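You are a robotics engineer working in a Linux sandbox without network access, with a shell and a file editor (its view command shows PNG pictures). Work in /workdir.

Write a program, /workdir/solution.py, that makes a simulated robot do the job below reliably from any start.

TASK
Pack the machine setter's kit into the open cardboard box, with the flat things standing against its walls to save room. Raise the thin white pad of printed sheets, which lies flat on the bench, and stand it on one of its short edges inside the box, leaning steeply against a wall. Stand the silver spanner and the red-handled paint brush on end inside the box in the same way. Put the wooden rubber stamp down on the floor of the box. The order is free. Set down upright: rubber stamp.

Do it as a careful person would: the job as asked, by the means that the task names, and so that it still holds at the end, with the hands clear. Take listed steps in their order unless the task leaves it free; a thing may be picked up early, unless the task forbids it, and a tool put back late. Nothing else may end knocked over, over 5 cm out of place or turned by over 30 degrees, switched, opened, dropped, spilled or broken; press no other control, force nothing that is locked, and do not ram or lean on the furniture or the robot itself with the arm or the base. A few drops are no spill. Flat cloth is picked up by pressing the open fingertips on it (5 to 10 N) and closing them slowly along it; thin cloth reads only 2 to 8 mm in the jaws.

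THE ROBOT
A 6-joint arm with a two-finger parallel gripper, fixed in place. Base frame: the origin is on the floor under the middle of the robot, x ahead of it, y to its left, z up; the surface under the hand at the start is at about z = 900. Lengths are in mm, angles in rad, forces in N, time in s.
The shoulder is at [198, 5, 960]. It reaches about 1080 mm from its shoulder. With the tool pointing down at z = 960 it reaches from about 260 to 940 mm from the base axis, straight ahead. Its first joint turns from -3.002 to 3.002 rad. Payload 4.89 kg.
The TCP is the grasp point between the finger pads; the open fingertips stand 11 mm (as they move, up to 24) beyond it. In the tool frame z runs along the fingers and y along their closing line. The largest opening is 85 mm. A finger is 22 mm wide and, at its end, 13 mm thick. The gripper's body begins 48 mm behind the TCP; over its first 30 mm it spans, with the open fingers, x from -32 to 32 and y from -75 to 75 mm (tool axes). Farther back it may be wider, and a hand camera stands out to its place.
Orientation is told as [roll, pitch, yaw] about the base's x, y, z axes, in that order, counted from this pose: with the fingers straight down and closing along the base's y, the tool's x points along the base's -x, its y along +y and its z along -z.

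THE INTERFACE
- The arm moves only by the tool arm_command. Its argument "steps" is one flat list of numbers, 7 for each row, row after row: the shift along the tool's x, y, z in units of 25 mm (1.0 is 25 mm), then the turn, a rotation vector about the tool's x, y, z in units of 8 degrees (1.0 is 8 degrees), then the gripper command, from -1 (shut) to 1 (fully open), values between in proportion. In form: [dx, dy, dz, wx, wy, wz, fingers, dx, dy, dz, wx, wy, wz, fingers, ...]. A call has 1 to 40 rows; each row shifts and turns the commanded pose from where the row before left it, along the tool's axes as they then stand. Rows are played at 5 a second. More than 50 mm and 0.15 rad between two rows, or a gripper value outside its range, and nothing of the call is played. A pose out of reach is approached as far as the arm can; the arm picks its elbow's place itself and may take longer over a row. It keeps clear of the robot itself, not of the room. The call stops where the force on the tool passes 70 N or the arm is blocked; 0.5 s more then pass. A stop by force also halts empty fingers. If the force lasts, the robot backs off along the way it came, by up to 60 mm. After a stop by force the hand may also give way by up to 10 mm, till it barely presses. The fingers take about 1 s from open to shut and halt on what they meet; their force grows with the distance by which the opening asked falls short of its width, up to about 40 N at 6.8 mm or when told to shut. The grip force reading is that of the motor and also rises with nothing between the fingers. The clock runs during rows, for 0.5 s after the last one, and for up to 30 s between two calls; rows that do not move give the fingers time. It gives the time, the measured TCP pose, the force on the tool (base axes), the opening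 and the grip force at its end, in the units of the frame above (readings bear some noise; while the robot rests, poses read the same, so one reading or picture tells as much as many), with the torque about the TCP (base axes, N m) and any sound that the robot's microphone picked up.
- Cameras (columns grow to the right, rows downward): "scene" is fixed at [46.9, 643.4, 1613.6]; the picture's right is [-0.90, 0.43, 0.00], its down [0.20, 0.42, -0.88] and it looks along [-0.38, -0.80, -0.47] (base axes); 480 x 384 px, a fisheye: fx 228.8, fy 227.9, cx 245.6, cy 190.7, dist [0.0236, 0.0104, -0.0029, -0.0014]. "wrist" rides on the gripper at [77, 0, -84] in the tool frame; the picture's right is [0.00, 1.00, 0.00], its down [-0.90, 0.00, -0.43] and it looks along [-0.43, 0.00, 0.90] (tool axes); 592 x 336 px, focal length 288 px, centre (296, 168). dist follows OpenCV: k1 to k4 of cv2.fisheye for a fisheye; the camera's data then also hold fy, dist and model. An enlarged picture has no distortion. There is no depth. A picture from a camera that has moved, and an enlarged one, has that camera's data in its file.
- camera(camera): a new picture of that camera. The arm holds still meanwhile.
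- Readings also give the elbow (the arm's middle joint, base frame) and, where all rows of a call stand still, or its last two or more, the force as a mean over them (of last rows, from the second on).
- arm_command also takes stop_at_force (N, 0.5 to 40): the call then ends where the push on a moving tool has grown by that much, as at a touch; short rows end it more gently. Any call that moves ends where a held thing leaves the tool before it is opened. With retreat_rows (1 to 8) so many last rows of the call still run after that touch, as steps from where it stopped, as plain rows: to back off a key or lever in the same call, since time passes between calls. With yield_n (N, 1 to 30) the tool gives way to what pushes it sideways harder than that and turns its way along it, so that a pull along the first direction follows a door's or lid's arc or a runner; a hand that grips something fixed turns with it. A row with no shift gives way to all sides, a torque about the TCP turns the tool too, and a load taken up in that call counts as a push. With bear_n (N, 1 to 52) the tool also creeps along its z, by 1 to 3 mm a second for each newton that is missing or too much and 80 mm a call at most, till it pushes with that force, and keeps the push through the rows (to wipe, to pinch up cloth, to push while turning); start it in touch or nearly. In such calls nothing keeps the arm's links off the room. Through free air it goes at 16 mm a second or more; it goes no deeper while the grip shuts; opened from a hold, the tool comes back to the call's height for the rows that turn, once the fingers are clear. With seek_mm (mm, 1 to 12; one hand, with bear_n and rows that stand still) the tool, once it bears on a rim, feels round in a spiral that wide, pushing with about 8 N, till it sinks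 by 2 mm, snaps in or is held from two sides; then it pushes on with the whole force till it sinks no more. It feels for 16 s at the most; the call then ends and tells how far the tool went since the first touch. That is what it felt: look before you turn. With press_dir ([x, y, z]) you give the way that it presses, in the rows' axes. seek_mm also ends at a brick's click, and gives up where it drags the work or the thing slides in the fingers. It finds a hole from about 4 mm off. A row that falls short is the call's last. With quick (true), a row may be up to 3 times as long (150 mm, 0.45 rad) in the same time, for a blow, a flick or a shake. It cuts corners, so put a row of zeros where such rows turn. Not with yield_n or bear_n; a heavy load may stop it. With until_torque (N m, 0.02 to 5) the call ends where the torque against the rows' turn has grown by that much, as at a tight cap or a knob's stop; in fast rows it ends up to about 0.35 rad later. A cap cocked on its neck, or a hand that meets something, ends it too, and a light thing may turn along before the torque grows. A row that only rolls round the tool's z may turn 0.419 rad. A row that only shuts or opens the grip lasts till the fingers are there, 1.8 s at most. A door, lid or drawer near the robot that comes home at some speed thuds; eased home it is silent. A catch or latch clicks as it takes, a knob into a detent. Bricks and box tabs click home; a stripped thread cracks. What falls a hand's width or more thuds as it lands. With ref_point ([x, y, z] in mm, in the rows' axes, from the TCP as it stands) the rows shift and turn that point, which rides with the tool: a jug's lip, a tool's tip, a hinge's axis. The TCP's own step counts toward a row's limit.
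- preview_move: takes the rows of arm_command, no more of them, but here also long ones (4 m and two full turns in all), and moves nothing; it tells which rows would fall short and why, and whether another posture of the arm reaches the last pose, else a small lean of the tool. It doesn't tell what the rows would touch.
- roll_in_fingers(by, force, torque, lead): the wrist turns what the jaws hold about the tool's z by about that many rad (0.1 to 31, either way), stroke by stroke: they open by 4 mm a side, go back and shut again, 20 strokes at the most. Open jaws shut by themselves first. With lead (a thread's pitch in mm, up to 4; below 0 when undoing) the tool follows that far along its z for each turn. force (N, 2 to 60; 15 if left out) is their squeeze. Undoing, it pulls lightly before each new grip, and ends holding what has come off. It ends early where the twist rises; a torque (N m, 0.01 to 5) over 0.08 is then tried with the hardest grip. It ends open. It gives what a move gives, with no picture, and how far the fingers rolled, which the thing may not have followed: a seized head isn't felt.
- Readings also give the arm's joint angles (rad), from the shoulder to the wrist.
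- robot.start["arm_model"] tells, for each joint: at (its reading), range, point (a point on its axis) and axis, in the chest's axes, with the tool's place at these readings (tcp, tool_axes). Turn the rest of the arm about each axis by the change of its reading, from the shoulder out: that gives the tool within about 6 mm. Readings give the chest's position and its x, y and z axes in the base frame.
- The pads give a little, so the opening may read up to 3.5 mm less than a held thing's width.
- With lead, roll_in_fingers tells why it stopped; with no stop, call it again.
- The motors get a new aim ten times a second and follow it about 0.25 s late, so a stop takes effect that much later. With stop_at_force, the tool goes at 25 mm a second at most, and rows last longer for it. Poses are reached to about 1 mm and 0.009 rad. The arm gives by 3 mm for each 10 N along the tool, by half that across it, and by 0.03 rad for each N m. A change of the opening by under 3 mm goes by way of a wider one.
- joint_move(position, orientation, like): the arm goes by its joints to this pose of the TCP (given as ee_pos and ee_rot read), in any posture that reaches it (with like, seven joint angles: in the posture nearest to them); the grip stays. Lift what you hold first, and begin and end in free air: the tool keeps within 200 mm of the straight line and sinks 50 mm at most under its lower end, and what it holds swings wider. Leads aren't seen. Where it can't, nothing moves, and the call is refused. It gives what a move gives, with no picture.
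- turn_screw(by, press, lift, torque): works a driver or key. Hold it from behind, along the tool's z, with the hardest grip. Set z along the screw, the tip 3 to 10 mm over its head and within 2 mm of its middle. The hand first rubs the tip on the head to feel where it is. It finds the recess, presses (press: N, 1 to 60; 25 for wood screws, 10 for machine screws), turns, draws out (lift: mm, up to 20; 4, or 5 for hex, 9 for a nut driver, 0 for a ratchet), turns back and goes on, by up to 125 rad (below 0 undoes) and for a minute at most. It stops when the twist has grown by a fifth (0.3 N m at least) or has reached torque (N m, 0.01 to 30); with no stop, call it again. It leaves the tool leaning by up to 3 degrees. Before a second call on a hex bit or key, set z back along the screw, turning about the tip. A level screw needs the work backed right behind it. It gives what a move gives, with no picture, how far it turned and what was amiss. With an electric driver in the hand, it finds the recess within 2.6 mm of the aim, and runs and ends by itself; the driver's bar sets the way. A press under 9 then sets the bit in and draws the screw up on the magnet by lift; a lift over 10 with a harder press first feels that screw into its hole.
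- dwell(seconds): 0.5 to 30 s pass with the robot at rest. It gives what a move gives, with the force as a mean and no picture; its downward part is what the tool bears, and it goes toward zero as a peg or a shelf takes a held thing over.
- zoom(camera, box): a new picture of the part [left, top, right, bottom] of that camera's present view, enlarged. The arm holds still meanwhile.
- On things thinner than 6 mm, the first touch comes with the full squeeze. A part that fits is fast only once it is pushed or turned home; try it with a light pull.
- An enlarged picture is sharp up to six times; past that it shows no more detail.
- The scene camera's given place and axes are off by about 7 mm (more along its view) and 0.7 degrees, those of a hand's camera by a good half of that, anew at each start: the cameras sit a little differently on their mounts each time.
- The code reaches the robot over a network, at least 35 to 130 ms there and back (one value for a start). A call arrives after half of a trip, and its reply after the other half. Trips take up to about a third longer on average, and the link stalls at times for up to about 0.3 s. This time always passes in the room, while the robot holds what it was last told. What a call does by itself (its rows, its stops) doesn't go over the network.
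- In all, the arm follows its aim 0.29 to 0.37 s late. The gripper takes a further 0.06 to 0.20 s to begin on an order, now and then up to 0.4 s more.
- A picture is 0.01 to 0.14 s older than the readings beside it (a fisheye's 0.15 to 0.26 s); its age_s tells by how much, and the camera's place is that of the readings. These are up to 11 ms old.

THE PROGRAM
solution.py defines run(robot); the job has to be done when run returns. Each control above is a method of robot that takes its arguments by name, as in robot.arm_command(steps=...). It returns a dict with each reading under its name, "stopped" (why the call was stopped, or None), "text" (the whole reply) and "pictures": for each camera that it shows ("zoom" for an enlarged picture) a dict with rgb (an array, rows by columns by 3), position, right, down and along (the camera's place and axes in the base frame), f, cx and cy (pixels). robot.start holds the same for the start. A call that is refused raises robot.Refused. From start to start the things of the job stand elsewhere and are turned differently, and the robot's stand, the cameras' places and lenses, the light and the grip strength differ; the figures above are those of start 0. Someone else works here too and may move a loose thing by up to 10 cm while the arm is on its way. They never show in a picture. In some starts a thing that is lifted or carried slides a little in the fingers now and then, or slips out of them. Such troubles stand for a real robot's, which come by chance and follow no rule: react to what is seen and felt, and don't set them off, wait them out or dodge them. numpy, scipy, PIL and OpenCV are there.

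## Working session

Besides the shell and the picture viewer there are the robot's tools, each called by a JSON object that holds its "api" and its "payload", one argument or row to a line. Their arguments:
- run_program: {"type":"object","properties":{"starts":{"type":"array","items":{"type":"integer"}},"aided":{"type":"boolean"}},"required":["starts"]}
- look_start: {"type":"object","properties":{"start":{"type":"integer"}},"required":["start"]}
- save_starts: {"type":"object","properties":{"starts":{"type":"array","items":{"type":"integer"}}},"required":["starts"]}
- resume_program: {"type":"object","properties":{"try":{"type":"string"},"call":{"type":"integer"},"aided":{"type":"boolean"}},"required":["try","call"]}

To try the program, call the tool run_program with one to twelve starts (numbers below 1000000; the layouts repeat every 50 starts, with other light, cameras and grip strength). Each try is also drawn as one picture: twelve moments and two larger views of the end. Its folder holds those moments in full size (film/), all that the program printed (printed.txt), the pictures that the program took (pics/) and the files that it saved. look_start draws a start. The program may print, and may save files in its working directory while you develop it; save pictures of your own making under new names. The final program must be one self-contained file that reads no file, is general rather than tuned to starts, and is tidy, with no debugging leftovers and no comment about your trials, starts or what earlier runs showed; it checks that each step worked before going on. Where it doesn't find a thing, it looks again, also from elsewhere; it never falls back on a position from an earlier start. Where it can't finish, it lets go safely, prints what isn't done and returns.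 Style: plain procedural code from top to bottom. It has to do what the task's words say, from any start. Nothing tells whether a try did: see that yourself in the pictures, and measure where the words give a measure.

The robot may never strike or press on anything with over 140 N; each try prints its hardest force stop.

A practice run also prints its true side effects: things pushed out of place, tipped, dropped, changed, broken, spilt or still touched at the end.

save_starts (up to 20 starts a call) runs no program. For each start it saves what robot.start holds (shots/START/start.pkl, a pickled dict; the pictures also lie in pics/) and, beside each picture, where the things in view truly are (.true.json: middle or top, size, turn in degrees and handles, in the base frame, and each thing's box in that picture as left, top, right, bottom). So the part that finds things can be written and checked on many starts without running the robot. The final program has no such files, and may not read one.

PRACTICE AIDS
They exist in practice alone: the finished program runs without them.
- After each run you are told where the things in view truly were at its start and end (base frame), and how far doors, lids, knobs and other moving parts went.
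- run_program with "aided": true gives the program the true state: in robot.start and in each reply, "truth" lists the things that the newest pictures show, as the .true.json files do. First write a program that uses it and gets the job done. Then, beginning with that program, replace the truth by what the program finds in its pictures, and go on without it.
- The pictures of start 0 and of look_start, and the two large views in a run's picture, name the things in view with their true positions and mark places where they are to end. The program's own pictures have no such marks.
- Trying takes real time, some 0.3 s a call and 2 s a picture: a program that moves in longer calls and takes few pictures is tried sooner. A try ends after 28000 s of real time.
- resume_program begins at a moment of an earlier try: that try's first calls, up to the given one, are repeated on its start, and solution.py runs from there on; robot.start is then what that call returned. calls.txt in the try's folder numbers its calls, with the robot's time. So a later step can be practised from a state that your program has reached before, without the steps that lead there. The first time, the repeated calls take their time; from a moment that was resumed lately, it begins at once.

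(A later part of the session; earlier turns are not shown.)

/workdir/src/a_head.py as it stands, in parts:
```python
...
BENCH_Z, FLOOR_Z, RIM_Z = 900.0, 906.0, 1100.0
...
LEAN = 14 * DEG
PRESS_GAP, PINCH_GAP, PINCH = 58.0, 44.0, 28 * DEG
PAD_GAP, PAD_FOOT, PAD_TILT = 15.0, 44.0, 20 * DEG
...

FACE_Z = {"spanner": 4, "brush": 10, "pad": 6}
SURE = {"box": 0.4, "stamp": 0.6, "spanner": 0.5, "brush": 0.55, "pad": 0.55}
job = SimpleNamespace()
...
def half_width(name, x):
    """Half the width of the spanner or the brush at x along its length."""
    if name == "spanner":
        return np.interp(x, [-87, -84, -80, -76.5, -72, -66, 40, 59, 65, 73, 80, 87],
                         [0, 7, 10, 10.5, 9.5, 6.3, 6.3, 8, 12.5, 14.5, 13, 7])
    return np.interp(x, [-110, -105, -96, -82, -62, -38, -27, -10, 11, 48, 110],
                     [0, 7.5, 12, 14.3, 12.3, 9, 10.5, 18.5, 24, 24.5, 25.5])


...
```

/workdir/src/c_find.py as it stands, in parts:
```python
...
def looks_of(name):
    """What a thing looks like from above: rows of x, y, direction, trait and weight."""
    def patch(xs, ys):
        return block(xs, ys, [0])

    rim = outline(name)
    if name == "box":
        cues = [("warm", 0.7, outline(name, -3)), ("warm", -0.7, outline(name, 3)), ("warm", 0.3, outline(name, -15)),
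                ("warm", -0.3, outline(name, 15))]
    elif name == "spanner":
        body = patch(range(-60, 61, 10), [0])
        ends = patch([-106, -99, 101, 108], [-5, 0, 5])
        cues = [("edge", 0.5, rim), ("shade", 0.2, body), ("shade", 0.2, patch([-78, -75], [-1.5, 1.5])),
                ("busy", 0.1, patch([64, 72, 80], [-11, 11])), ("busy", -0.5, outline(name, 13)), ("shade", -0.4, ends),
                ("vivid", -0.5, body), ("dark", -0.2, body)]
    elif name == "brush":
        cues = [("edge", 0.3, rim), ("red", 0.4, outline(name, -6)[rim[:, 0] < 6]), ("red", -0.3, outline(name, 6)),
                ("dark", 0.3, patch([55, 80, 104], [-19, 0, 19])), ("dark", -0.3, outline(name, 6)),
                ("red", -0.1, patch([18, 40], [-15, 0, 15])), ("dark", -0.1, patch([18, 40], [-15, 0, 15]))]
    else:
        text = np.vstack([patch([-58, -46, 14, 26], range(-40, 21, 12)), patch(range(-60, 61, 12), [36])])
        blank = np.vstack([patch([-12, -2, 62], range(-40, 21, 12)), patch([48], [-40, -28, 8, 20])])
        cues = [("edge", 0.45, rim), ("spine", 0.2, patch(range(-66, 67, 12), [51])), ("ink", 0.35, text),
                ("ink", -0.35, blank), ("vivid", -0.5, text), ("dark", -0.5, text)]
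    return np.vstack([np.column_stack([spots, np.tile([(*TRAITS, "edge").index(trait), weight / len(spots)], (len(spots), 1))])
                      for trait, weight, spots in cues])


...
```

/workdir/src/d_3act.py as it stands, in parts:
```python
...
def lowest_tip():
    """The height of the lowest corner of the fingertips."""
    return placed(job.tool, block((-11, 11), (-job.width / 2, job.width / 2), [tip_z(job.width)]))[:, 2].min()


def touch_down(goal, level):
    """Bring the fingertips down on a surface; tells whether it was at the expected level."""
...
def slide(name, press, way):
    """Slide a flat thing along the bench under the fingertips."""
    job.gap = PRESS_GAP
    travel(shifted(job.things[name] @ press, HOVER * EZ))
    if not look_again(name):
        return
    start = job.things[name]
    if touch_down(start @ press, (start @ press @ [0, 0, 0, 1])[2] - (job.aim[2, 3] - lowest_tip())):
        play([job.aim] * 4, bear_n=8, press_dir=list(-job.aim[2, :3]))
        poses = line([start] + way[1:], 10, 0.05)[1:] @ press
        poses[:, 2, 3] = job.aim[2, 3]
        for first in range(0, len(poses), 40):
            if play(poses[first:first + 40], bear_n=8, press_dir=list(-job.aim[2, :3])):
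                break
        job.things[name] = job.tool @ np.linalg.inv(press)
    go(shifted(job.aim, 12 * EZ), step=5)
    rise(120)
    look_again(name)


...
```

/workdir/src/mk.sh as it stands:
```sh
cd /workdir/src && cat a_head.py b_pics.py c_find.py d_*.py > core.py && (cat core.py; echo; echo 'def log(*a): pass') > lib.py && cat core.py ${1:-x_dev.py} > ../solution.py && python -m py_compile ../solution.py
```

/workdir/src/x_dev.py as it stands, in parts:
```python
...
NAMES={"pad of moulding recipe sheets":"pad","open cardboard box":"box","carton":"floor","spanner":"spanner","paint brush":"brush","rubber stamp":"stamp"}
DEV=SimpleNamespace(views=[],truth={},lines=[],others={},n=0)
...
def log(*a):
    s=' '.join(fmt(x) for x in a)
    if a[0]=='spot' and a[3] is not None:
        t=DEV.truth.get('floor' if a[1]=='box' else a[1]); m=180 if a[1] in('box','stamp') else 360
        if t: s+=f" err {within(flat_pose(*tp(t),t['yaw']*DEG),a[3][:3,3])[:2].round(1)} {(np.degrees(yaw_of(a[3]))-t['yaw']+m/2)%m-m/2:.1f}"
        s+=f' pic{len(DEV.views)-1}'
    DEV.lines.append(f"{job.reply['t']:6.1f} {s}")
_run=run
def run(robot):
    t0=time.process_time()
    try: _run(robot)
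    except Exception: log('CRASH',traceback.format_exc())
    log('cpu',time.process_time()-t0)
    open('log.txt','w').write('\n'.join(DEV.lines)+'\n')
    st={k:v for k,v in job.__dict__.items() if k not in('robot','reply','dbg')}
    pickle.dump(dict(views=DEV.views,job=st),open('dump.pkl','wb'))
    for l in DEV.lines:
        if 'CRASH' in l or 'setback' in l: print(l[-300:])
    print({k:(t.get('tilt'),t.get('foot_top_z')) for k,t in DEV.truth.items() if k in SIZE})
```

```bash
cd /workdir && cat runs/014_start5/log.txt; echo; cat runs/014_start0/log.txt
```

```text
  40.6 spot box 0.68 [464.2 -74.2 1100.0 y14.3] err [-1.4 -0.5] 0.3 pic15
  40.6 spot stamp 0.76 [360.9 -633.8 939.0 y125.2] err [ 0.3 -1.5] -6.8 pic15
  40.6 spot spanner 0.77 [417.0 781.6 904.5 y41.5] err [ 1.2 -1.6] -0.5 pic15
  40.6 spot brush 0.82 [595.9 398.9 908.5 y-44.7] err [2.1 0.5] -0.7 pic15
  40.6 spot pad 0.86 [393.3 353.3 903.0 y11.8] err [0.6 1.2] -0.2 pic15
  75.9 spot box 0.96 [463.1 -73.6 1100.0 y14.7] err [-0.4 -1.3] 0.7 pic16
  75.9 move stamp take
  81.2 spot stamp 0.87 [360.6 -635.6 939.0 y128.4] err [-0.8 -0.1] -3.6 pic17
  88.8 shut 31.50 34.00
  88.8 held pic18 w=31.5 inhand [ 0.5 -0.4 23. ] model [-0.3 -0.3 23. ] tilt 0 z [900.0, 978.0]
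  92.0 lifted pic19 w=31.5 inhand [ 0.7  0.1 22.7] model [-0.3 -0.3 23. ] tilt 0 z [970.0, 1048.0]
  97.9 over pic20 w=31.5 inhand [ 1.2 -0.1 23.6] model [-0.3 -0.3 23. ] tilt 0 z [1132.0, 1210.0]
 103.3 floor True -0.00 pic21 w=31.5 inhand [ 1.   0.2 23. ] model [-0.3 -0.3 23. ] tilt 0 z [906.0, 984.0]
 112.9 spot box 0.98 [464.1 -75.3 1100.0 y14.7] err [-1.   0.5] 0.7 pic22
 112.9 move brush take
 120.7 spot brush 0.88 [597.4 397.6 908.5 y-44.5] err [4.1 0.6] -0.5 pic23
 125.7 touch 0.25
 129.8 shut 29.60 27.55
 129.8 held pic24 w=29.6 inhand [44.4  1.1 60.3] model [47.8  0.4 62.6] tilt 0 z [900.0, 917.0]
 133.0 lifted pic25 w=29.6 inhand [45.1  0.9 61. ] model [47.8  0.4 62.6] tilt 0 z [968.0, 986.0]
 144.7 over pic26 w=29.6 inhand [44.2  0.8 60.9] model [47.8  0.4 62.6] tilt 77 z [1133.0, 1352.0]
 151.1 floor True -4.12 pic27 w=29.6 inhand [44.3  1.5 61. ] model [47.8  0.4 62.6] tilt 77 z [905.0, 1123.0]
 161.1 spot box 0.97 [464.3 -74.5 1100.0 y14.5] err [-1.4 -0.1] 0.5 pic28
 161.1 move spanner take
 170.6 spot spanner 0.74 [416.6 782.9 904.5 y43.7] err [ 1.8 -0.4] 1.7 pic29
 175.7 touch 0.12
 180.1 shut 12.70 12.60
 180.1 held pic30 w=12.7 inhand [27.4  0.5 52.4] model [29.  -0.5 53.2] tilt 1 z [898.0, 909.0]
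 183.2 lifted pic31 w=12.7 inhand [27.7  0.5 52.3] model [29.  -0.5 53.2] tilt 1 z [968.0, 979.0]
 196.5 over pic32 w=12.7 inhand [27.3  0.4 53.1] model [29.  -0.5 53.2] tilt 77 z [1130.0, 1302.0]
 202.4 floor True -1.56 pic33 w=12.7 inhand [27.9 -0.1 52.7] model [29.  -0.5 53.2] tilt 77 z [905.0, 1077.0]
 212.4 MOVED spanner [ 364. -100.  991.] 11.00 -> [ 361. -101.  991.] 10.00 tilt 75 pic 34
 212.4 spot box 0.97 [463.7 -74.7 1100.0 y14.6] err [-0.7 -0.1] 0.6 pic34
 212.4 move pad slide
 222.8 spot pad 0.98 [392.8 353.2 903.0 y10.5] err [0.  1.2] -1.5 pic35
 228.1 touch -1.16
 234.0 MOVED pad [393. 352. 903.] 12.00 -> [358. 364. 903.] 1.00 tilt 0 pic 36
 234.0 spot pad 0.90 [357.7 365.1 903.0 y1.0] err [-0.3  1.1] 0.0 pic36
 234.0 move pad pinch
 246.1 prepinch pic37 w=44.1
 255.8 shut 6.60 6
 255.8 held pic38 w=6.6 inhand [-1.3  1.9 75.4] model [ 0.   0.  73.5] tilt 26 z [900.0, 971.0]
 257.7 lifted pic39 w=6.0 inhand [-1.5 -0.3 75.1] model [ 0.   0.  73.5] tilt 28 z [935.0, 1011.0]
 266.0 over pic40 w=6.0 inhand [-1.2 -0.3 75.8] model [ 0.   0.  73.5] tilt 110 z [1123.0, 1265.0]
 270.2 floor True 2.00 pic41 w=6.0 inhand [-1.5 -0.1 75.1] model [ 0.   0.  73.5] tilt 110 z [906.0, 1047.0]
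 283.5 MOVED pad [ 470. -105.  977.] -76.00 -> [ 482. -153.  978.] 104.00 tilt 74 pic 42
 283.5 MOVED brush [ 561.  -50. 1014.] -167.00 -> [ 562.  -53. 1014.] -167.00 tilt 76 pic 42
 283.5 spot box 0.96 [464.4 -76.1 1100.0 y14.7] err [-1.1  1.4] 0.7 pic42
 283.5 cpu 43.37

  36.3 spot box 0.65 [398.6 -504.9 1100.0 y125.0] err [-1.  0.] -0.0 pic15
  36.3 spot stamp 0.82 [203.4 -707.7 939.0 y16.7] err [-0.9  2. ] -0.3 pic15
  36.3 spot spanner 0.70 [899.1 125.7 904.5 y126.1] err [ 0.4 -0.5] 0.1 pic15
  36.3 spot brush 0.84 [702.1 -58.9 908.5 y129.1] err [0.6 0.7] 1.1 pic15
  36.3 spot pad 0.90 [566.2 -150.3 903.0 y-153.8] err [-0.5  1.7] 0.2 pic15
  70.6 spot box 0.88 [398.8 -505.1 1100.0 y-55.2] err [-1.4 -0. ] -0.2 pic16
  70.6 move stamp take
  74.9 spot stamp 0.87 [201.2 -706.7 939.0 y15.6] err [1.  0.4] -1.4 pic17
  81.8 shut 31.20 34.00
  81.8 held pic18 w=31.2 inhand [ 1.4  0.1 21.7] model [ 0.7 -0.5 21.7] tilt 0 z [900.0, 978.0]
  85.0 lifted pic19 w=31.2 inhand [ 1.7 -0.1 21. ] model [ 0.7 -0.5 21.7] tilt 0 z [968.0, 1047.0]
  88.8 over pic20 w=31.2 inhand [ 1.5 -0.5 22. ] model [ 0.7 -0.5 21.7] tilt 1 z [1132.0, 1211.0]
  94.2 floor True 0.00 pic21 w=31.2 inhand [ 1.1 -0.5 21.7] model [ 0.7 -0.5 21.7] tilt 0 z [906.0, 984.0]
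 104.0 spot box 0.91 [399.4 -505.3 1100.0 y-55.2] err [-1.8 -0.4] -0.2 pic22
 104.0 move brush take
 111.0 spot brush 0.84 [699.8 -58.1 908.5 y129.7] err [2.7 2. ] 1.7 pic23
 116.3 touch 0.24
 120.6 shut 29.50 27.55
 120.6 held pic24 w=29.5 inhand [44.6  2.7 60.9] model [47.   0.8 62.4] tilt 0 z [900.0, 917.0]
 123.9 lifted pic25 w=29.5 inhand [44.7  3.  60.9] model [47.   0.8 62.4] tilt 0 z [969.0, 986.0]
 129.8 over pic26 w=28.8 inhand [41.3  0.  61. ] model [47.   0.8 62.4] tilt 76 z [1135.0, 1353.0]
 136.1 MOVED box [ 399. -501. 1000.] 125.00 -> [ 401. -503. 1000.] 125.00 tilt 0 pic 27
 136.1 MOVED stamp [ 399. -506.  945.] 127.00 -> [ 401. -509.  945.] 127.00 tilt 0 pic 27
 136.1 floor True -5.89 pic27 w=28.8 inhand [41.7 -0.3 59.9] model [47.   0.8 62.4] tilt 76 z [905.0, 1123.0]
 146.4 spot box 0.89 [401.0 -508.4 1100.0 y-54.7] err [-5.3  0.1] 0.3 pic28
 146.4 move spanner shift
 154.6 spot spanner 0.76 [899.9 122.7 904.5 y124.0] err [-2.4  0.7] -2.0 pic29
 159.5 touch 0.08
 163.4 shut 13.60 12.60
 163.4 held pic30 w=13.6 inhand [ 2.3 -0.9 21.1] model [-0.6 -0.7 20.6] tilt 1 z [898.0, 909.0]
 166.5 lifted pic31 w=13.6 inhand [ 1.9 -1.1 21.7] model [-0.6 -0.7 20.6] tilt 1 z [968.0, 979.0]
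 171.4 setback spanner the spanner slipped out of the fingers pic32 w=0.0 inhand [ 3.3 -2.7 34.4] model [-0.6 -0.7 20.6] tilt 1 z [898.0, 909.0]
 175.5 spot spanner 0.71 [906.9 92.9 904.5 y76.6] err [0.8 0.3] 0.6 pic33
 175.5 move spanner take
 180.4 spot spanner 0.72 [907.4 92.1 904.5 y76.7] err [ 0.2 -0.4] 0.7 pic34
 185.1 touch 0.14
 189.3 shut 12.80 12.60
 189.3 held pic35 w=12.8 inhand [30.4 -0.3 55. ] model [30.9  0.1 54.8] tilt 1 z [898.0, 909.0]
 192.5 lifted pic36 w=12.8 inhand [30.1 -0.2 55. ] model [30.9  0.1 54.8] tilt 1 z [968.0, 979.0]
 200.0 over pic37 w=12.8 inhand [29.8 -0.  54.5] model [30.9  0.1 54.8] tilt 77 z [1132.0, 1303.0]
 205.8 floor True -0.65 pic38 w=12.8 inhand [30.6 -0.4 54.8] model [30.9  0.1 54.8] tilt 77 z [906.0, 1077.0]
 213.8 spot box 0.87 [399.2 -507.0 1100.0 y-54.9] err [-3.1  0.7] 0.1 pic39
 213.8 move pad slide
 221.5 spot pad 0.97 [566.0 -151.1 903.0 y-154.3] err [0.1 2.3] -0.3 pic40
 226.5 touch 1.16
 236.7 MOVED pad [ 565. -149.  903.] -154.00 -> [ 529. -126.  903.] 157.00 tilt 0 pic 41
 236.7 spot pad 0.94 [529.6 -129.0 903.0 y156.6] err [-1.7  2.5] -0.4 pic41
 236.7 move pad slide
 238.8 spot pad 0.97 [528.9 -128.5 903.0 y156.8] err [-0.9  2.3] -0.2 pic42
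 242.9 touch 4.30
 245.8 spot pad 0.95 [529.0 -129.3 903.0 y156.1] err [-1.3  3. ] -0.9 pic43
 245.8 move pad slide
 247.6 spot pad 0.96 [529.1 -129.9 903.0 y155.7] err [-1.6  3.6] -1.3 pic44
 252.3 touch 2.54
 255.2 spot pad 0.96 [529.0 -129.0 903.0 y156.3] err [-1.2  2.8] -0.7 pic45
 255.2 move pad slide
 257.1 spot pad 0.95 [529.1 -129.7 903.0 y155.9] err [-1.5  3.4] -1.1 pic46
 262.0 touch 1.21
 268.6 MOVED pad [ 529. -126.  903.] 157.00 -> [ 524. -120.  903.] 138.00 tilt 0 pic 47
 268.6 spot pad 0.94 [524.4 -122.2 903.0 y137.9] err [-1.8  1.4] -0.1 pic47
 268.6 move pad slide
 270.2 spot pad 0.96 [524.2 -122.8 903.0 y137.3] err [-2.   1.9] -0.7 pic48
 274.4 touch 1.22
 279.6 spot pad 0.93 [522.0 -122.7 903.0 y135.2] err [-1.1  2.6] -1.8 pic49
 279.6 move pad pinch
 286.0 prepinch pic50 w=44.5
 295.7 shut 6.00 6
 295.7 held pic51 w=6.0 inhand [ 2.6  0.8 73.5] model [ 0.   0.  73.5] tilt 27 z [900.0, 974.0]
 297.6 lifted pic52 w=6.0 inhand [ 2.4 -0.2 74.1] model [ 0.   0.  73.5] tilt 28 z [936.0, 1013.0]
 310.9 over pic53 w=6.0 inhand [ 1.8  0.6 73.8] model [ 0.   0.  73.5] tilt 70 z [1125.0, 1267.0]
 315.2 floor True 0.70 pic54 w=6.0 inhand [ 1.9  0.1 74. ] model [ 0.   0.  73.5] tilt 70 z [906.0, 1048.0]
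 326.0 MOVED pad [ 362. -459.  977.] -52.00 -> [ 331. -418.  978.] 125.00 tilt 106 pic 55
 326.0 MOVED box [ 401. -503. 1000.] 125.00 -> [ 399. -500. 1000.] 125.00 tilt 0 pic 55
 326.0 MOVED spanner [ 339. -551.  991.] 36.00 -> [ 337. -548.  991.] 36.00 tilt 76 pic 55
 326.0 MOVED brush [ 458. -590. 1014.] 127.00 -> [ 456. -587. 1014.] 127.00 tilt 76 pic 55
 326.0 MOVED stamp [ 401. -509.  945.] 127.00 -> [ 399. -505.  945.] 127.00 tilt 0 pic 55
 326.0 spot box 0.90 [398.1 -505.2 1100.0 y-54.9] err [2.6 0.5] 0.1 pic55
 326.0 cpu 50.55
```

View /workdir/runs/014_start0/film.png

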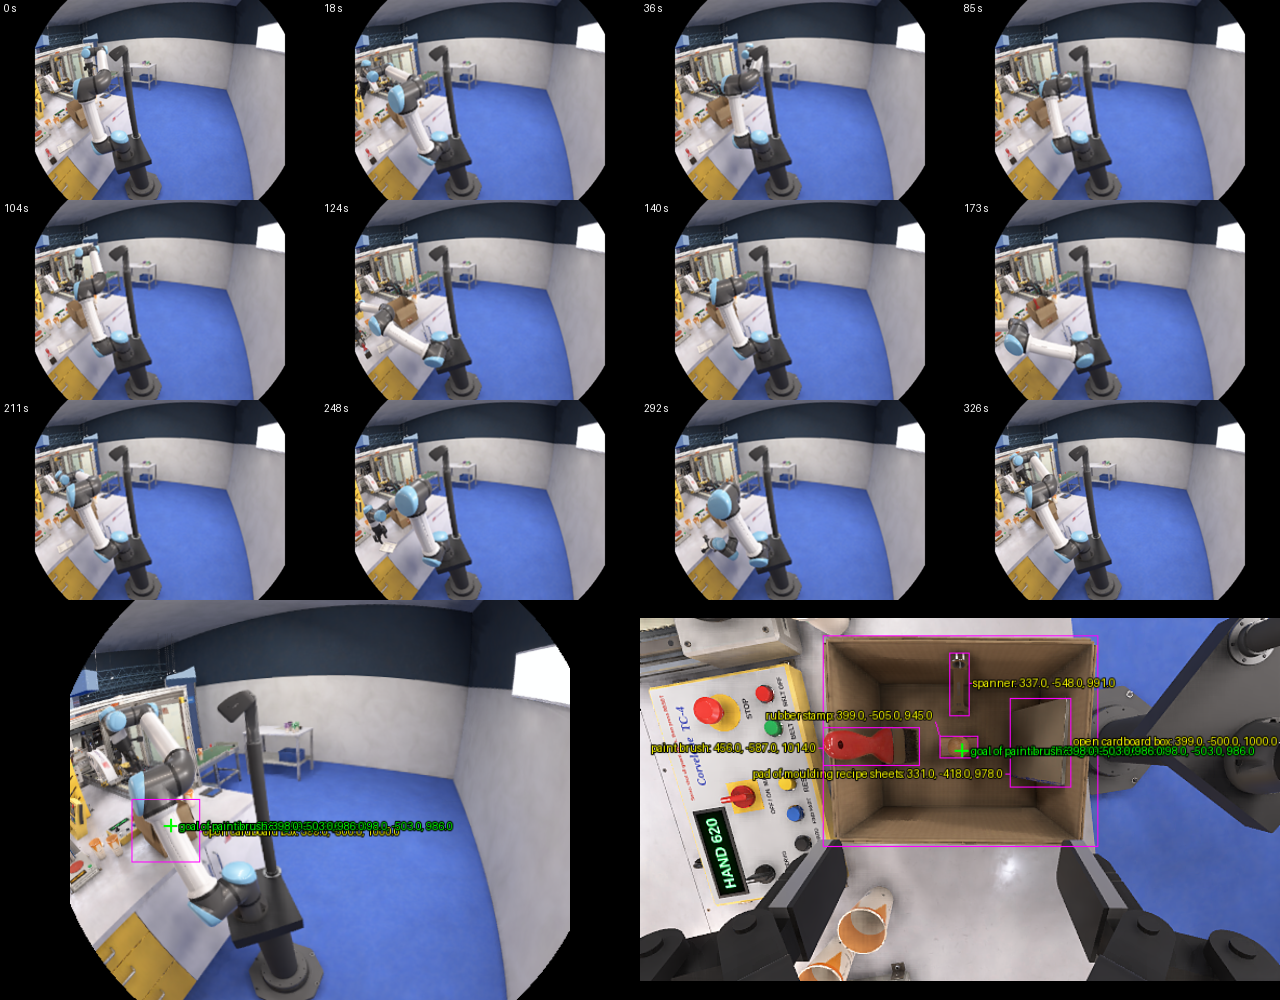

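```bash
cd /workdir && ls runs/014_start0 && sed -n 72,90p runs/014_start0/calls.txt | cut -c1-330; ls -la --time-style=full-iso runs/014_start*/film.png solution.py
```

```text
calls.txt
dump.pkl
film
film.png
log.txt
pics
printed.txt
solution.py
72 146.4 s camera
73 154.6 s arm_command
74 154.7 s camera
75 155.9 s arm_command
76 157.6 s arm_command
77 159.5 s arm_command
78 160.3 s arm_command
79 163.4 s arm_command
80 163.4 s camera
81 164.9 s arm_command
82 166.5 s arm_command
83 166.6 s camera
84 169.4 s arm_command
85 171.4 s arm_command
86 171.4 s camera
87 172.9 s arm_command
88 175.5 s arm_command
89 175.5 s camera
90 180.4 s arm_command
-rw-r--r-- 1 agent agent 1370961 1970-01-01 00:00:00.000000000 +0000 runs/014_start0/film.png
-rw-r--r-- 1 agent agent 1454720 1970-01-01 00:00:00.000000000 +0000 runs/014_start5/film.png
-rw-r--r-- 1 agent agent   68474 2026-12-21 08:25:33.040564027 +0000 solution.py
```

```bash
cd /workdir && python - <<'EOF'
s=open('src/d_3act.py').read()
s=s.replace("if touch_down(start @ press, (start @ press @ [0, 0, 0, 1])[2] - (job.aim[2, 3] - lowest_tip())):","if touch_down(start @ press, BENCH_Z + 6):")
s=s.replace("bear_n=8","bear_n=12")
open('src/d_3act.py','w').write(s)
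s=open('src/a_head.py').read()
s=s.replace("PRESS_GAP, PINCH_GAP, PINCH = 58.0","PRESS_GAP, PINCH_GAP, PINCH = 72.0")
s=s.replace("-27, -10, 11, 48, 110]","-27, -8, 14, 52, 110]").replace('"brush": 10, "pad": 6}','"brush": 13, "pad": 6}')
open('src/a_head.py','w').write(s)
s=open('src/c_find.py').read()
s=s.replace("patch([55, 80, 104], [-19, 0, 19])","patch([59, 82, 104], [-19, 0, 19])").replace("patch([18, 40], [-15, 0, 15])","patch([21, 46], [-15, 0, 15])").replace("rim[:, 0] < 6]","rim[:, 0] < 9]")
open('src/c_find.py','w').write(s)
s=open('src/x_dev.py').read()
s=s.replace('''_run=run
def run(robot):
    t0=time.process_time()
''','''class Spy:
    def __init__(s,r): s.r=r; s.start=r.start; s.Refused=r.Refused
    def __getattr__(s,k):
        def f(**kw):
            DEV.n+=1; r=getattr(s.r,k)(**kw)
            if k=='arm_command':
                st=r.get('stopped'); snd=[v for kk,v in r.items() if 'sound' in kk and v]
                if (st and not('stop_at_force' in kw and 'grown' in st)) or snd: DEV.lines.append(f"{r['t']:6.1f} call{DEV.n} STOP {st} {snd} rows {len(kw['steps'])//7} p {r['ee_pos']}")
                if not DEV.others: DEV.others=1; DEV.lines.append(str(list(r)))
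                if r.get('truth') and job.held:
                    t=[t for t in r['truth'] if NAMES.get(t['name'])==job.held]
                    if t: DEV.lines.append(f"{r['t']:6.1f} live {t[0]}")
            return r
        return f
def state(): return {k:v for k,v in job.__dict__.items() if k not in('robot','reply','dbg')}
_run=run
def run(robot):
    t0=time.process_time(); robot=Spy(robot)
''')
s=s.replace('''    DEV.lines.append(f"{job.reply['t']:6.1f} {s}")''','''    if a[0] in('move','over'): s+=f' call{DEV.n}'; pickle.dump(state(),open(f'state{DEV.n}.pkl','wb'))
    DEV.lines.append(f"{job.reply['t']:6.1f} {s}")''')
s=s.replace("st={k:v for k,v in job.__dict__.items() if k not in('robot','reply','dbg')}","st=state()")
open('src/x_dev.py','w').write(s)
EOF
sh src/mk.sh
```

```text
(no output)
```

{"api": "run_program", "payload": {
  "starts": [2,3,4,6,7,8,10,11],
  "aided": true
}}

```text
start 2: the program ran to its end; ended at 288 s after 132 calls; force stops 0; side effects: none; picture: runs/015_start2/film.png
truly, at the start (base frame, mm): pad of moulding recipe sheets middle [432.0, 195.0, 903.0], turned 62.0 degrees; open cardboard box middle [542.0, -59.0, 1000.0], turned -165.0 degrees; spanner middle [424.0, 726.0, 904.0], turned 62.0 degrees; paint brush middle [630.0, 607.0, 908.0], turned 10.0 degrees; rubber stamp middle [528.0, -596.0, 939.0], turned -150.0 degrees; carton top [545.0, -61.0, 906.0], turned -165.0 degrees
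truly, at the end (base frame, mm): pad of moulding recipe sheets middle [606.0, 164.0, 903.0], turned 106.0 degrees; open cardboard box middle [542.0, -59.0, 1000.0], turned -165.0 degrees; spanner middle [443.0, -87.0, 991.0], turned 18.0 degrees; paint brush middle [652.0, -34.0, 1015.0], turned -166.0 degrees; rubber stamp middle [545.0, -59.0, 945.0], turned -164.0 degrees; carton top [545.0, -61.0, 906.0], turned -165.0 degrees; plastic cup middle [686.0, 179.0, 953.0], turned -107.0 degrees; cracked cup middle [770.0, 258.0, 953.0], turned -85.0 degrees; black forward key middle [812.0, 85.0, 952.0], slid to -0.0 (shut 0.0, open 3.0); blue find part key middle [812.0, 35.0, 952.0], slid to -0.0 (shut 0.0, open 3.0)
truly, parts that move: yellow reset key slides from 0 (shut) to 3 (open) mm: -0 at the start, -0 to -0 on the way, -0 at the end; blue find part key slides from 0 (shut) to 3 (open) mm: -0 at the start, -0 to -0 on the way, -0 at the end; black forward key slides from 0 (shut) to 3 (open) mm: -0 at the start, -0 to -0 on the way, -0 at the end; tester ram slides from 0 (shut) to 58 (open) mm: 0 at the start, 0 to 0 on the way, 0 at the end; kitchen scale tare button slides from 0 (shut) to 2 (open) mm: -0 at the start, -0 to -0 on the way, -0 at the end; green test key slides from 0 (shut) to 3 (open) mm: -0 at the start, -0 to -0 on the way, -0 at the end; blue air valve turns from 0 (shut) to 90 (open) degrees: 0 at the start, 0 to 0 on the way, 0 at the end; feed handwheel turns from 0 (shut) to 360 (open) degrees: -0 at the start, -0 to -0 on the way, -0 at the end
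 186.9 setback spanner the spanner slipped out of the fingers pic31 w=0.0 inhand [-12.9  -4.9 101.6] model [33.8  0.7 49.2] tilt 1 z [898.0, 909.0]
 249.8 setback pad the arm was stopped: stopped in row 3: the held thing left the tool; the commanded pose is now the measured one pic40 w=72.5
 282.9 setback pad the pad slipped out of the fingers pic44 w=0.0 inhand [-166.3  -28.1  457.1] model [ 0.   0.  73.5] tilt 0 z [900.0, 906.0]
 287.0 setback pad the hand has no room to take the pad pic46 w=0.0
{'pad': (0, [900.0, 906.0]), 'spanner': (76, [905.0, 1076.0]), 'brush': (82, [905.0, 1126.0]), 'stamp': (0, [906.0, 984.0])}

start 3: the program ran to its end; ended at 314 s after 141 calls; force stops 0; side effects: none; picture: runs/015_start3/film.png
truly, at the start (base frame, mm): pad of moulding recipe sheets middle [572.0, -300.0, 903.0], turned 26.0 degrees; open cardboard box middle [450.0, -531.0, 1000.0], turned 121.0 degrees; spanner middle [988.0, 198.0, 904.0], turned 89.0 degrees; paint brush middle [880.0, -90.0, 908.0], turned -41.0 degrees; rubber stamp middle [67.0, -803.0, 939.0], turned 179.0 degrees; carton top [448.0, -534.0, 906.0], turned 121.0 degrees
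truly, at the end (base frame, mm): pad of moulding recipe sheets middle [532.0, -511.0, 978.0], turned -149.0 degrees; open cardboard box middle [454.0, -528.0, 1000.0], turned 121.0 degrees; spanner middle [390.0, -571.0, 991.0], turned 37.0 degrees; paint brush middle [505.0, -618.0, 1014.0], turned 121.0 degrees; rubber stamp middle [456.0, -532.0, 945.0], turned -63.0 degrees; cup lid middle [343.0, -774.0, 1004.0], turned -130.0 degrees; plastic cup middle [343.0, -774.0, 953.0], turned -130.0 degrees; yellow reset key middle [599.0, -691.0, 952.0], slid to -0.0 (shut 0.0, open 3.0); green belt on key middle [539.0, -751.0, 952.0], slid to -0.0 (shut 0.0, open 3.0); blue find part key middle [634.0, -655.0, 952.0], slid to -0.0 (shut 0.0, open 3.0); red belt off key middle [504.0, -786.0, 952.0], slid to -0.0 (shut 0.0, open 3.0); feed handwheel middle [402.0, -889.0, 1000.0], turned to -0.0 degrees (shut 0.0, open 360.0); red emergency stop button middle [566.0, -827.0, 968.0], slid to 0.0 (shut 0.0, open 6.0); red main switch middle [658.0, -735.0, 957.0], turned to 0.0 degrees (shut -90.0, open 0.0)
truly, parts that move: tester ram slides from 0 (shut) to 58 (open) mm: 0 at the start, 0 to 0 on the way, 0 at the end; kitchen scale tare button slides from 0 (shut) to 2 (open) mm: -0 at the start, -0 to -0 on the way, -0 at the end; green test key slides from 0 (shut) to 3 (open) mm: -0 at the start, -0 to -0 on the way, -0 at the end; green belt on key slides from 0 (shut) to 3 (open) mm: -0 at the start, -0 to -0 on the way, -0 at the end; yellow reset key slides from 0 (shut) to 3 (open) mm: -0 at the start, -0 to -0 on the way, -0 at the end; feed handwheel turns from 0 (shut) to 360 (open) degrees: -0 at the start, -0 to -0 on the way, -0 at the end; red belt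 off key slides from 0 (shut) to 3 (open) mm: -0 at the start, -0 to -0 on the way, -0 at the end; white back key slides from 0 (shut) to 3 (open) mm: -0 at the start, -0 to -0 on the way, -0 at the end
 196.8 setback spanner the arm was stopped: stopped in row 3: the held thing left the tool; the commanded pose is now the measured one pic34 w=72.4
 260.9 setback pad the arm was stopped: stopped in row 3: the held thing left the tool; the commanded pose is now the measured one pic43 w=72.3
{'pad': (105, [906.0, 1050.0]), 'spanner': (75, [905.0, 1076.0]), 'brush': (76, [905.0, 1123.0]), 'stamp': (0, [906.0, 984.0])}

start 4: the program ran to its end; ended at 261 s after 122 calls; force stops 0; side effects: none; picture: runs/015_start4/film.png
truly, at the start (base frame, mm): pad of moulding recipe sheets middle [509.0, 373.0, 903.0], turned 136.0 degrees; open cardboard box middle [535.0, 26.0, 1000.0], turned 83.0 degrees; spanner middle [419.0, 673.0, 904.0], turned 93.0 degrees; paint brush middle [653.0, 590.0, 908.0], turned -6.0 degrees; rubber stamp middle [498.0, -537.0, 939.0], turned 17.0 degrees; carton top [532.0, 24.0, 906.0], turned 83.0 degrees
truly, at the end (base frame, mm): pad of moulding recipe sheets middle [610.0, 13.0, 978.0], turned -7.0 degrees; open cardboard box middle [537.0, 26.0, 1000.0], turned 83.0 degrees; spanner middle [517.0, -79.0, 991.0], turned 84.0 degrees; paint brush middle [545.0, 124.0, 1013.0], turned -96.0 degrees; rubber stamp middle [529.0, 27.0, 945.0], turned 81.0 degrees
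truly, parts that move: kitchen scale tare button slides from 0 (shut) to 2 (open) mm: -0 at the start, -0 to -0 on the way, -0 at the end; blue air valve turns from 0 (shut) to 90 (open) degrees: 0 at the start, 0 to 0 on the way, 0 at the end; tester ram slides from 0 (shut) to 58 (open) mm: 0 at the start, 0 to 0 on the way, 0 at the end; green test key slides from 0 (shut) to 3 (open) mm: -0 at the start, -0 to -0 on the way, -0 at the end; feed handwheel turns from 0 (shut) to 360 (open) degrees: -0 at the start, -0 to -0 on the way, -0 at the end; blue find part key slides from 0 (shut) to 3 (open) mm: -0 at the start, -0 to -0 on the way, -0 at the end; yellow reset key slides from 0 (shut) to 3 (open) mm: -0 at the start, -0 to -0 on the way, -0 at the end; green belt on key slides from 0 (shut) to 3 (open) mm: -0 at the start, -0 to -0 on the way, -0 at the end
 219.1 setback pad the arm was stopped: stopped in row 3: the held thing left the tool; the commanded pose is now the measured one pic36 w=72.4
{'pad': (107, [906.0, 1050.0]), 'spanner': (75, [906.0, 1076.0]), 'brush': (76, [905.0, 1122.0]), 'stamp': (0, [906.0, 984.0])}

start 6: the program ran to its end; ended at 321 s after 161 calls; force stops 0; side effects: none; picture: runs/015_start6/film.png
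truly, at the start (base frame, mm): pad of moulding recipe sheets middle [555.0, -111.0, 903.0], turned 90.0 degrees; open cardboard box middle [320.0, -383.0, 1000.0], turned 132.0 degrees; spanner middle [985.0, 280.0, 904.0], turned 107.0 degrees; paint brush middle [731.0, 84.0, 908.0], turned 163.0 degrees; rubber stamp middle [25.0, -760.0, 939.0], turned 23.0 degrees
truly, at the end (base frame, mm): pad of moulding recipe sheets middle [267.0, -449.0, 978.0], turned -136.0 degrees; open cardboard box middle [316.0, -385.0, 1000.0], turned 133.0 degrees; spanner middle [243.0, -311.0, 991.0], turned -45.0 degrees; paint brush middle [383.0, -463.0, 1013.0], turned -47.0 degrees; rubber stamp middle [318.0, -390.0, 945.0], turned -50.0 degrees
truly, parts that move: tester ram slides from 0 (shut) to 58 (open) mm: 0 at the start, 0 to 0 on the way, 0 at the end; kitchen scale tare button slides from 0 (shut) to 2 (open) mm: -0 at the start, -0 to -0 on the way, -0 at the end; green test key slides from 0 (shut) to 3 (open) mm: -0 at the start, -0 to -0 on the way, -0 at the end; blue air valve turns from 0 (shut) to 90 (open) degrees: 0 at the start, 0 to 0 on the way, 0 at the end; feed handwheel turns from 0 (shut) to 360 (open) degrees: -0 at the start, -0 to -0 on the way, -0 at the end; red belt off key slides from 0 (shut) to 3 (open) mm: -0 at the start, -0 to -0 on the way, -0 at the end; green belt on key slides from 0 (shut) to 3 (open) mm: -0 at the start, -0 to -0 on the way, -0 at the end; red emergency stop button slides from 0 (shut) to 6 (open) mm: 0 at the start, 0 to 0 on the way, 0 at the end
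  92.8 setback stamp the arm was stopped: stopped in row 5: the arm was blocked (upper arm on something outside); the commanded pose is now the measured one pic19 w=62.1
 217.6 setback spanner the arm was stopped: stopped in row 3: the held thing left the tool; the commanded pose is now the measured one pic40 w=72.2
 273.8 setback pad the arm was stopped: stopped in row 3: the held thing left the tool; the commanded pose is now the measured one pic48 w=71.0
{'pad': (75, [906.0, 1050.0]), 'spanner': (76, [905.0, 1076.0]), 'brush': (74, [905.0, 1121.0]), 'stamp': (0, [906.0, 984.0])}

start 7: the program ran to its end; ended at 457 s after 206 calls; force stops 0; side effects: none; picture: runs/015_start7/film.png
truly, at the start (base frame, mm): pad of moulding recipe sheets middle [480.0, -272.0, 903.0], turned 112.0 degrees; open cardboard box middle [369.0, -515.0, 1000.0], turned -45.0 degrees; spanner middle [950.0, 134.0, 904.0], turned 51.0 degrees; paint brush middle [680.0, -16.0, 908.0], turned -135.0 degrees; rubber stamp middle [61.0, -810.0, 939.0], turned 29.0 degrees; carton top [370.0, -511.0, 906.0], turned -45.0 degrees
truly, at the end (base frame, mm): pad of moulding recipe sheets middle [439.0, -473.0, 977.0], turned 45.0 degrees; open cardboard box middle [379.0, -523.0, 1000.0], turned -45.0 degrees; spanner middle [307.0, -442.0, 991.0], turned -48.0 degrees; paint brush middle [449.0, -592.0, 1013.0], turned 131.0 degrees; rubber stamp middle [378.0, -519.0, 945.0], turned -44.0 degrees; carton top [379.0, -520.0, 906.0], turned -45.0 degrees; blue find part key middle [564.0, -655.0, 952.0], slid to -0.0 (shut 0.0, open 3.0); black forward key middle [599.0, -620.0, 952.0], slid to -0.0 (shut 0.0, open 3.0); plastic cup middle [642.0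, -472.0, 953.0], turned -150.0 degrees; yellow reset key middle [528.0, -691.0, 952.0], slid to -0.0 (shut 0.0, open 3.0); white back key middle [634.0, -585.0, 952.0], slid to -0.0 (shut 0.0, open 3.0)
truly, parts that move: tester ram slides from 0 (shut) to 58 (open) mm: 0 at the start, 0 to 0 on the way, 0 at the end; kitchen scale tare button slides from 0 (shut) to 2 (open) mm: -0 at the start, -0 to -0 on the way, -0 at the end; green test key slides from 0 (shut) to 3 (open) mm: -0 at the start, -0 to -0 on the way, -0 at the end; feed handwheel turns from 0 (shut) to 360 (open) degrees: -0 at the start, -0 to -0 on the way, -0 at the end; red belt off key slides from 0 (shut) to 3 (open) mm: -0 at the start, -0 to -0 on the way, -0 at the end; yellow reset key slides from 0 (shut) to 3 (open) mm: -0 at the start, -0 to -0 on the way, -0 at the end; green belt on key slides from 0 (shut) to 3 (open) mm: -0 at the start, -0 to -0 on the way, -0 at the end; blue find part key slides from 0 (shut) to 3 (open) mm: -0 at the start, -0 to -0 on the way, -0 at the end
 200.3 setback stamp the stamp could not be gripped pic33 w=62.0
 401.9 setback pad the arm was stopped: stopped in row 3: the held thing left the tool; the commanded pose is now the measured one pic62 w=72.7
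{'pad': (108, [906.0, 1049.0]), 'spanner': (76, [905.0, 1077.0]), 'brush': (76, [905.0, 1122.0]), 'stamp': (0, [906.0, 984.0])}

start 8: the program ran to its end; ended at 288 s after 114 calls; force stops 0; side effects: none; picture: runs/015_start8/film.png
truly, at the start (base frame, mm): pad of moulding recipe sheets middle [460.0, 155.0, 903.0], turned 46.0 degrees; open cardboard box middle [535.0, -108.0, 1000.0], turned 18.0 degrees; spanner middle [414.0, 664.0, 904.0], turned -178.0 degrees; paint brush middle [419.0, 385.0, 908.0], turned 12.0 degrees; rubber stamp middle [392.0, -562.0, 939.0], turned 112.0 degrees
truly, at the end (base frame, mm): pad of moulding recipe sheets middle [460.0, 155.0, 903.0], turned 46.0 degrees; open cardboard box middle [535.0, -108.0, 1000.0], turned 18.0 degrees; spanner middle [433.0, -139.0, 991.0], turned 22.0 degrees; paint brush middle [626.0, -77.0, 1013.0], turned -162.0 degrees; rubber stamp middle [533.0, -105.0, 945.0], turned 25.0 degrees; cup lid middle [623.0, -355.0, 1004.0], turned -85.0 degrees; plastic cup middle [623.0, -355.0, 953.0], turned -85.0 degrees
truly, parts that move: black forward key slides from 0 (shut) to 3 (open) mm: -0 at the start, -0 to -0 on the way, -0 at the end; white back key slides from 0 (shut) to 3 (open) mm: -0 at the start, -0 to -0 on the way, -0 at the end; blue find part key slides from 0 (shut) to 3 (open) mm: -0 at the start, -0 to -0 on the way, -0 at the end; tester ram slides from 0 (shut) to 58 (open) mm: 0 at the start, 0 to 0 on the way, 0 at the end; kitchen scale tare button slides from 0 (shut) to 2 (open) mm: -0 at the start, -0 to -0 on the way, -0 at the end; green test key slides from 0 (shut) to 3 (open) mm: -0 at the start, -0 to -0 on the way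, -0 at the end; feed handwheel turns from 0 (shut) to 360 (open) degrees: -0 at the start, -0 to -0 on the way, -0 at the end; red main switch turns from -90 (shut) to 0 (open) degrees: 0 at the start, 0 to 0 on the way, 0 at the end
 228.7 setback pad the hand has no room to take the pad pic38 w=85.2
 228.7 setback pad the hand has no room to take the pad pic39 w=85.2
 228.7 setback pad the hand has no room to take the pad pic40 w=85.2
{'pad': (0, [900.0, 906.0]), 'spanner': (75, [905.0, 1076.0]), 'brush': (75, [904.0, 1121.0]), 'stamp': (0, [906.0, 984.0])}

start 10: the program ran to its end; ended at 314 s after 149 calls; force stops 0; side effects: none; picture: runs/015_start10/film.png
truly, at the start (base frame, mm): pad of moulding recipe sheets middle [441.0, 452.0, 903.0], turned 105.0 degrees; open cardboard box middle [543.0, -3.0, 1000.0], turned 0.0 degrees; spanner middle [495.0, 773.0, 904.0], turned -67.0 degrees; paint brush middle [658.0, 489.0, 908.0], turned -66.0 degrees; rubber stamp middle [447.0, -474.0, 939.0], turned -120.0 degrees; carton top [541.0, 0.0, 906.0], turned 0.0 degrees
truly, at the end (base frame, mm): pad of moulding recipe sheets middle [546.0, 86.0, 978.0], turned 90.0 degrees; open cardboard box middle [544.0, 4.0, 1000.0], turned 1.0 degrees; spanner middle [428.0, 54.0, 981.0], turned -91.0 degrees; paint brush middle [571.0, 8.0, 959.0], turned -3.0 degrees; rubber stamp middle [509.0, 8.0, 945.0], turned -180.0 degrees; plastic cup middle [706.0, 220.0, 953.0], turned -105.0 degrees
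truly, parts that move: tester ram slides from 0 (shut) to 58 (open) mm: 0 at the start, 0 to 0 on the way, 0 at the end; green test key slides from 0 (shut) to 3 (open) mm: -0 at the start, -0 to -0 on the way, -0 at the end; kitchen scale tare button slides from 0 (shut) to 2 (open) mm: -0 at the start, -0 to -0 on the way, -0 at the end; feed handwheel turns from 0 (shut) to 360 (open) degrees: -0 at the start, -0 to -0 on the way, -0 at the end; red main switch turns from -90 (shut) to 0 (open) degrees: 0 at the start, 0 to 0 on the way, 0 at the end; black mode switch turns from 0 (shut) to 60 (open) degrees: 0 at the start, 0 to 0 on the way, 0 at the end; red emergency stop button slides from 0 (shut) to 6 (open) mm: 0 at the start, 0 to 0 on the way, 0 at the end; top drawer slides from 0 (shut) to 360 (open) mm: 0 at the start, 0 to 0 on the way, 0 at the end
 270.2 setback pad the arm was stopped: stopped in row 3: the held thing left the tool; the commanded pose is now the measured one pic41 w=72.6
{'pad': (104, [906.0, 1051.0]), 'spanner': (90, [900.0, 1062.0]), 'brush': (153, [901.0, 1017.0]), 'stamp': (0, [906.0, 984.0])}

start 11: the program ran to its end; ended at 267 s after 123 calls; force stops 0; side effects: none; picture: runs/015_start11/film.png
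truly, at the start (base frame, mm): pad of moulding recipe sheets middle [563.0, -213.0, 903.0], turned -97.0 degrees; open cardboard box middle [491.0, -516.0, 1000.0], turned 49.0 degrees; spanner middle [861.0, 45.0, 904.0], turned -32.0 degrees; paint brush middle [842.0, -98.0, 908.0], turned -55.0 degrees; rubber stamp middle [161.0, -753.0, 939.0], turned 166.0 degrees; cup lid middle [398.0, -759.0, 1004.0], turned -130.0 degrees
truly, at the end (base frame, mm): pad of moulding recipe sheets middle [538.0, -582.0, 978.0], turned 137.0 degrees; open cardboard box middle [495.0, -519.0, 1000.0], turned 49.0 degrees; spanner middle [562.0, -441.0, 991.0], turned -134.0 degrees; paint brush middle [433.0, -600.0, 1013.0], turned 48.0 degrees; rubber stamp middle [492.0, -520.0, 945.0], turned -133.0 degrees; cup lid middle [398.0, -759.0, 1004.0], turned -130.0 degrees
truly, parts that move: tester ram slides from 0 (shut) to 58 (open) mm: 0 at the start, 0 to 0 on the way, 0 at the end; green test key slides from 0 (shut) to 3 (open) mm: -0 at the start, -0 to -0 on the way, -0 at the end; black forward key slides from 0 (shut) to 3 (open) mm: -0 at the start, -0 to -0 on the way, -0 at the end; blue find part key slides from 0 (shut) to 3 (open) mm: -0 at the start, -0 to -0 on the way, -0 at the end; feed handwheel turns from 0 (shut) to 360 (open) degrees: -0 at the start, -0 to -0 on the way, -0 at the end; green belt on key slides from 0 (shut) to 3 (open) mm: -0 at the start, -0 to -0 on the way, -0 at the end; red belt off key slides from 0 (shut) to 3 (open) mm: -0 at the start, -0 to -0 on the way, -0 at the end; yellow reset key slides from 0 (shut) to 3 (open) mm: -0 at the start, -0 to -0 on the way, -0 at the end
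 218.2 setback pad the arm was stopped: stopped in row 3: the held thing left the tool; the commanded pose is now the measured one pic36 w=72.2
{'pad': (105, [906.0, 1050.0]), 'spanner': (76, [905.0, 1076.0]), 'brush': (75, [904.0, 1122.0]), 'stamp': (0, [906.0, 984.0])}
```

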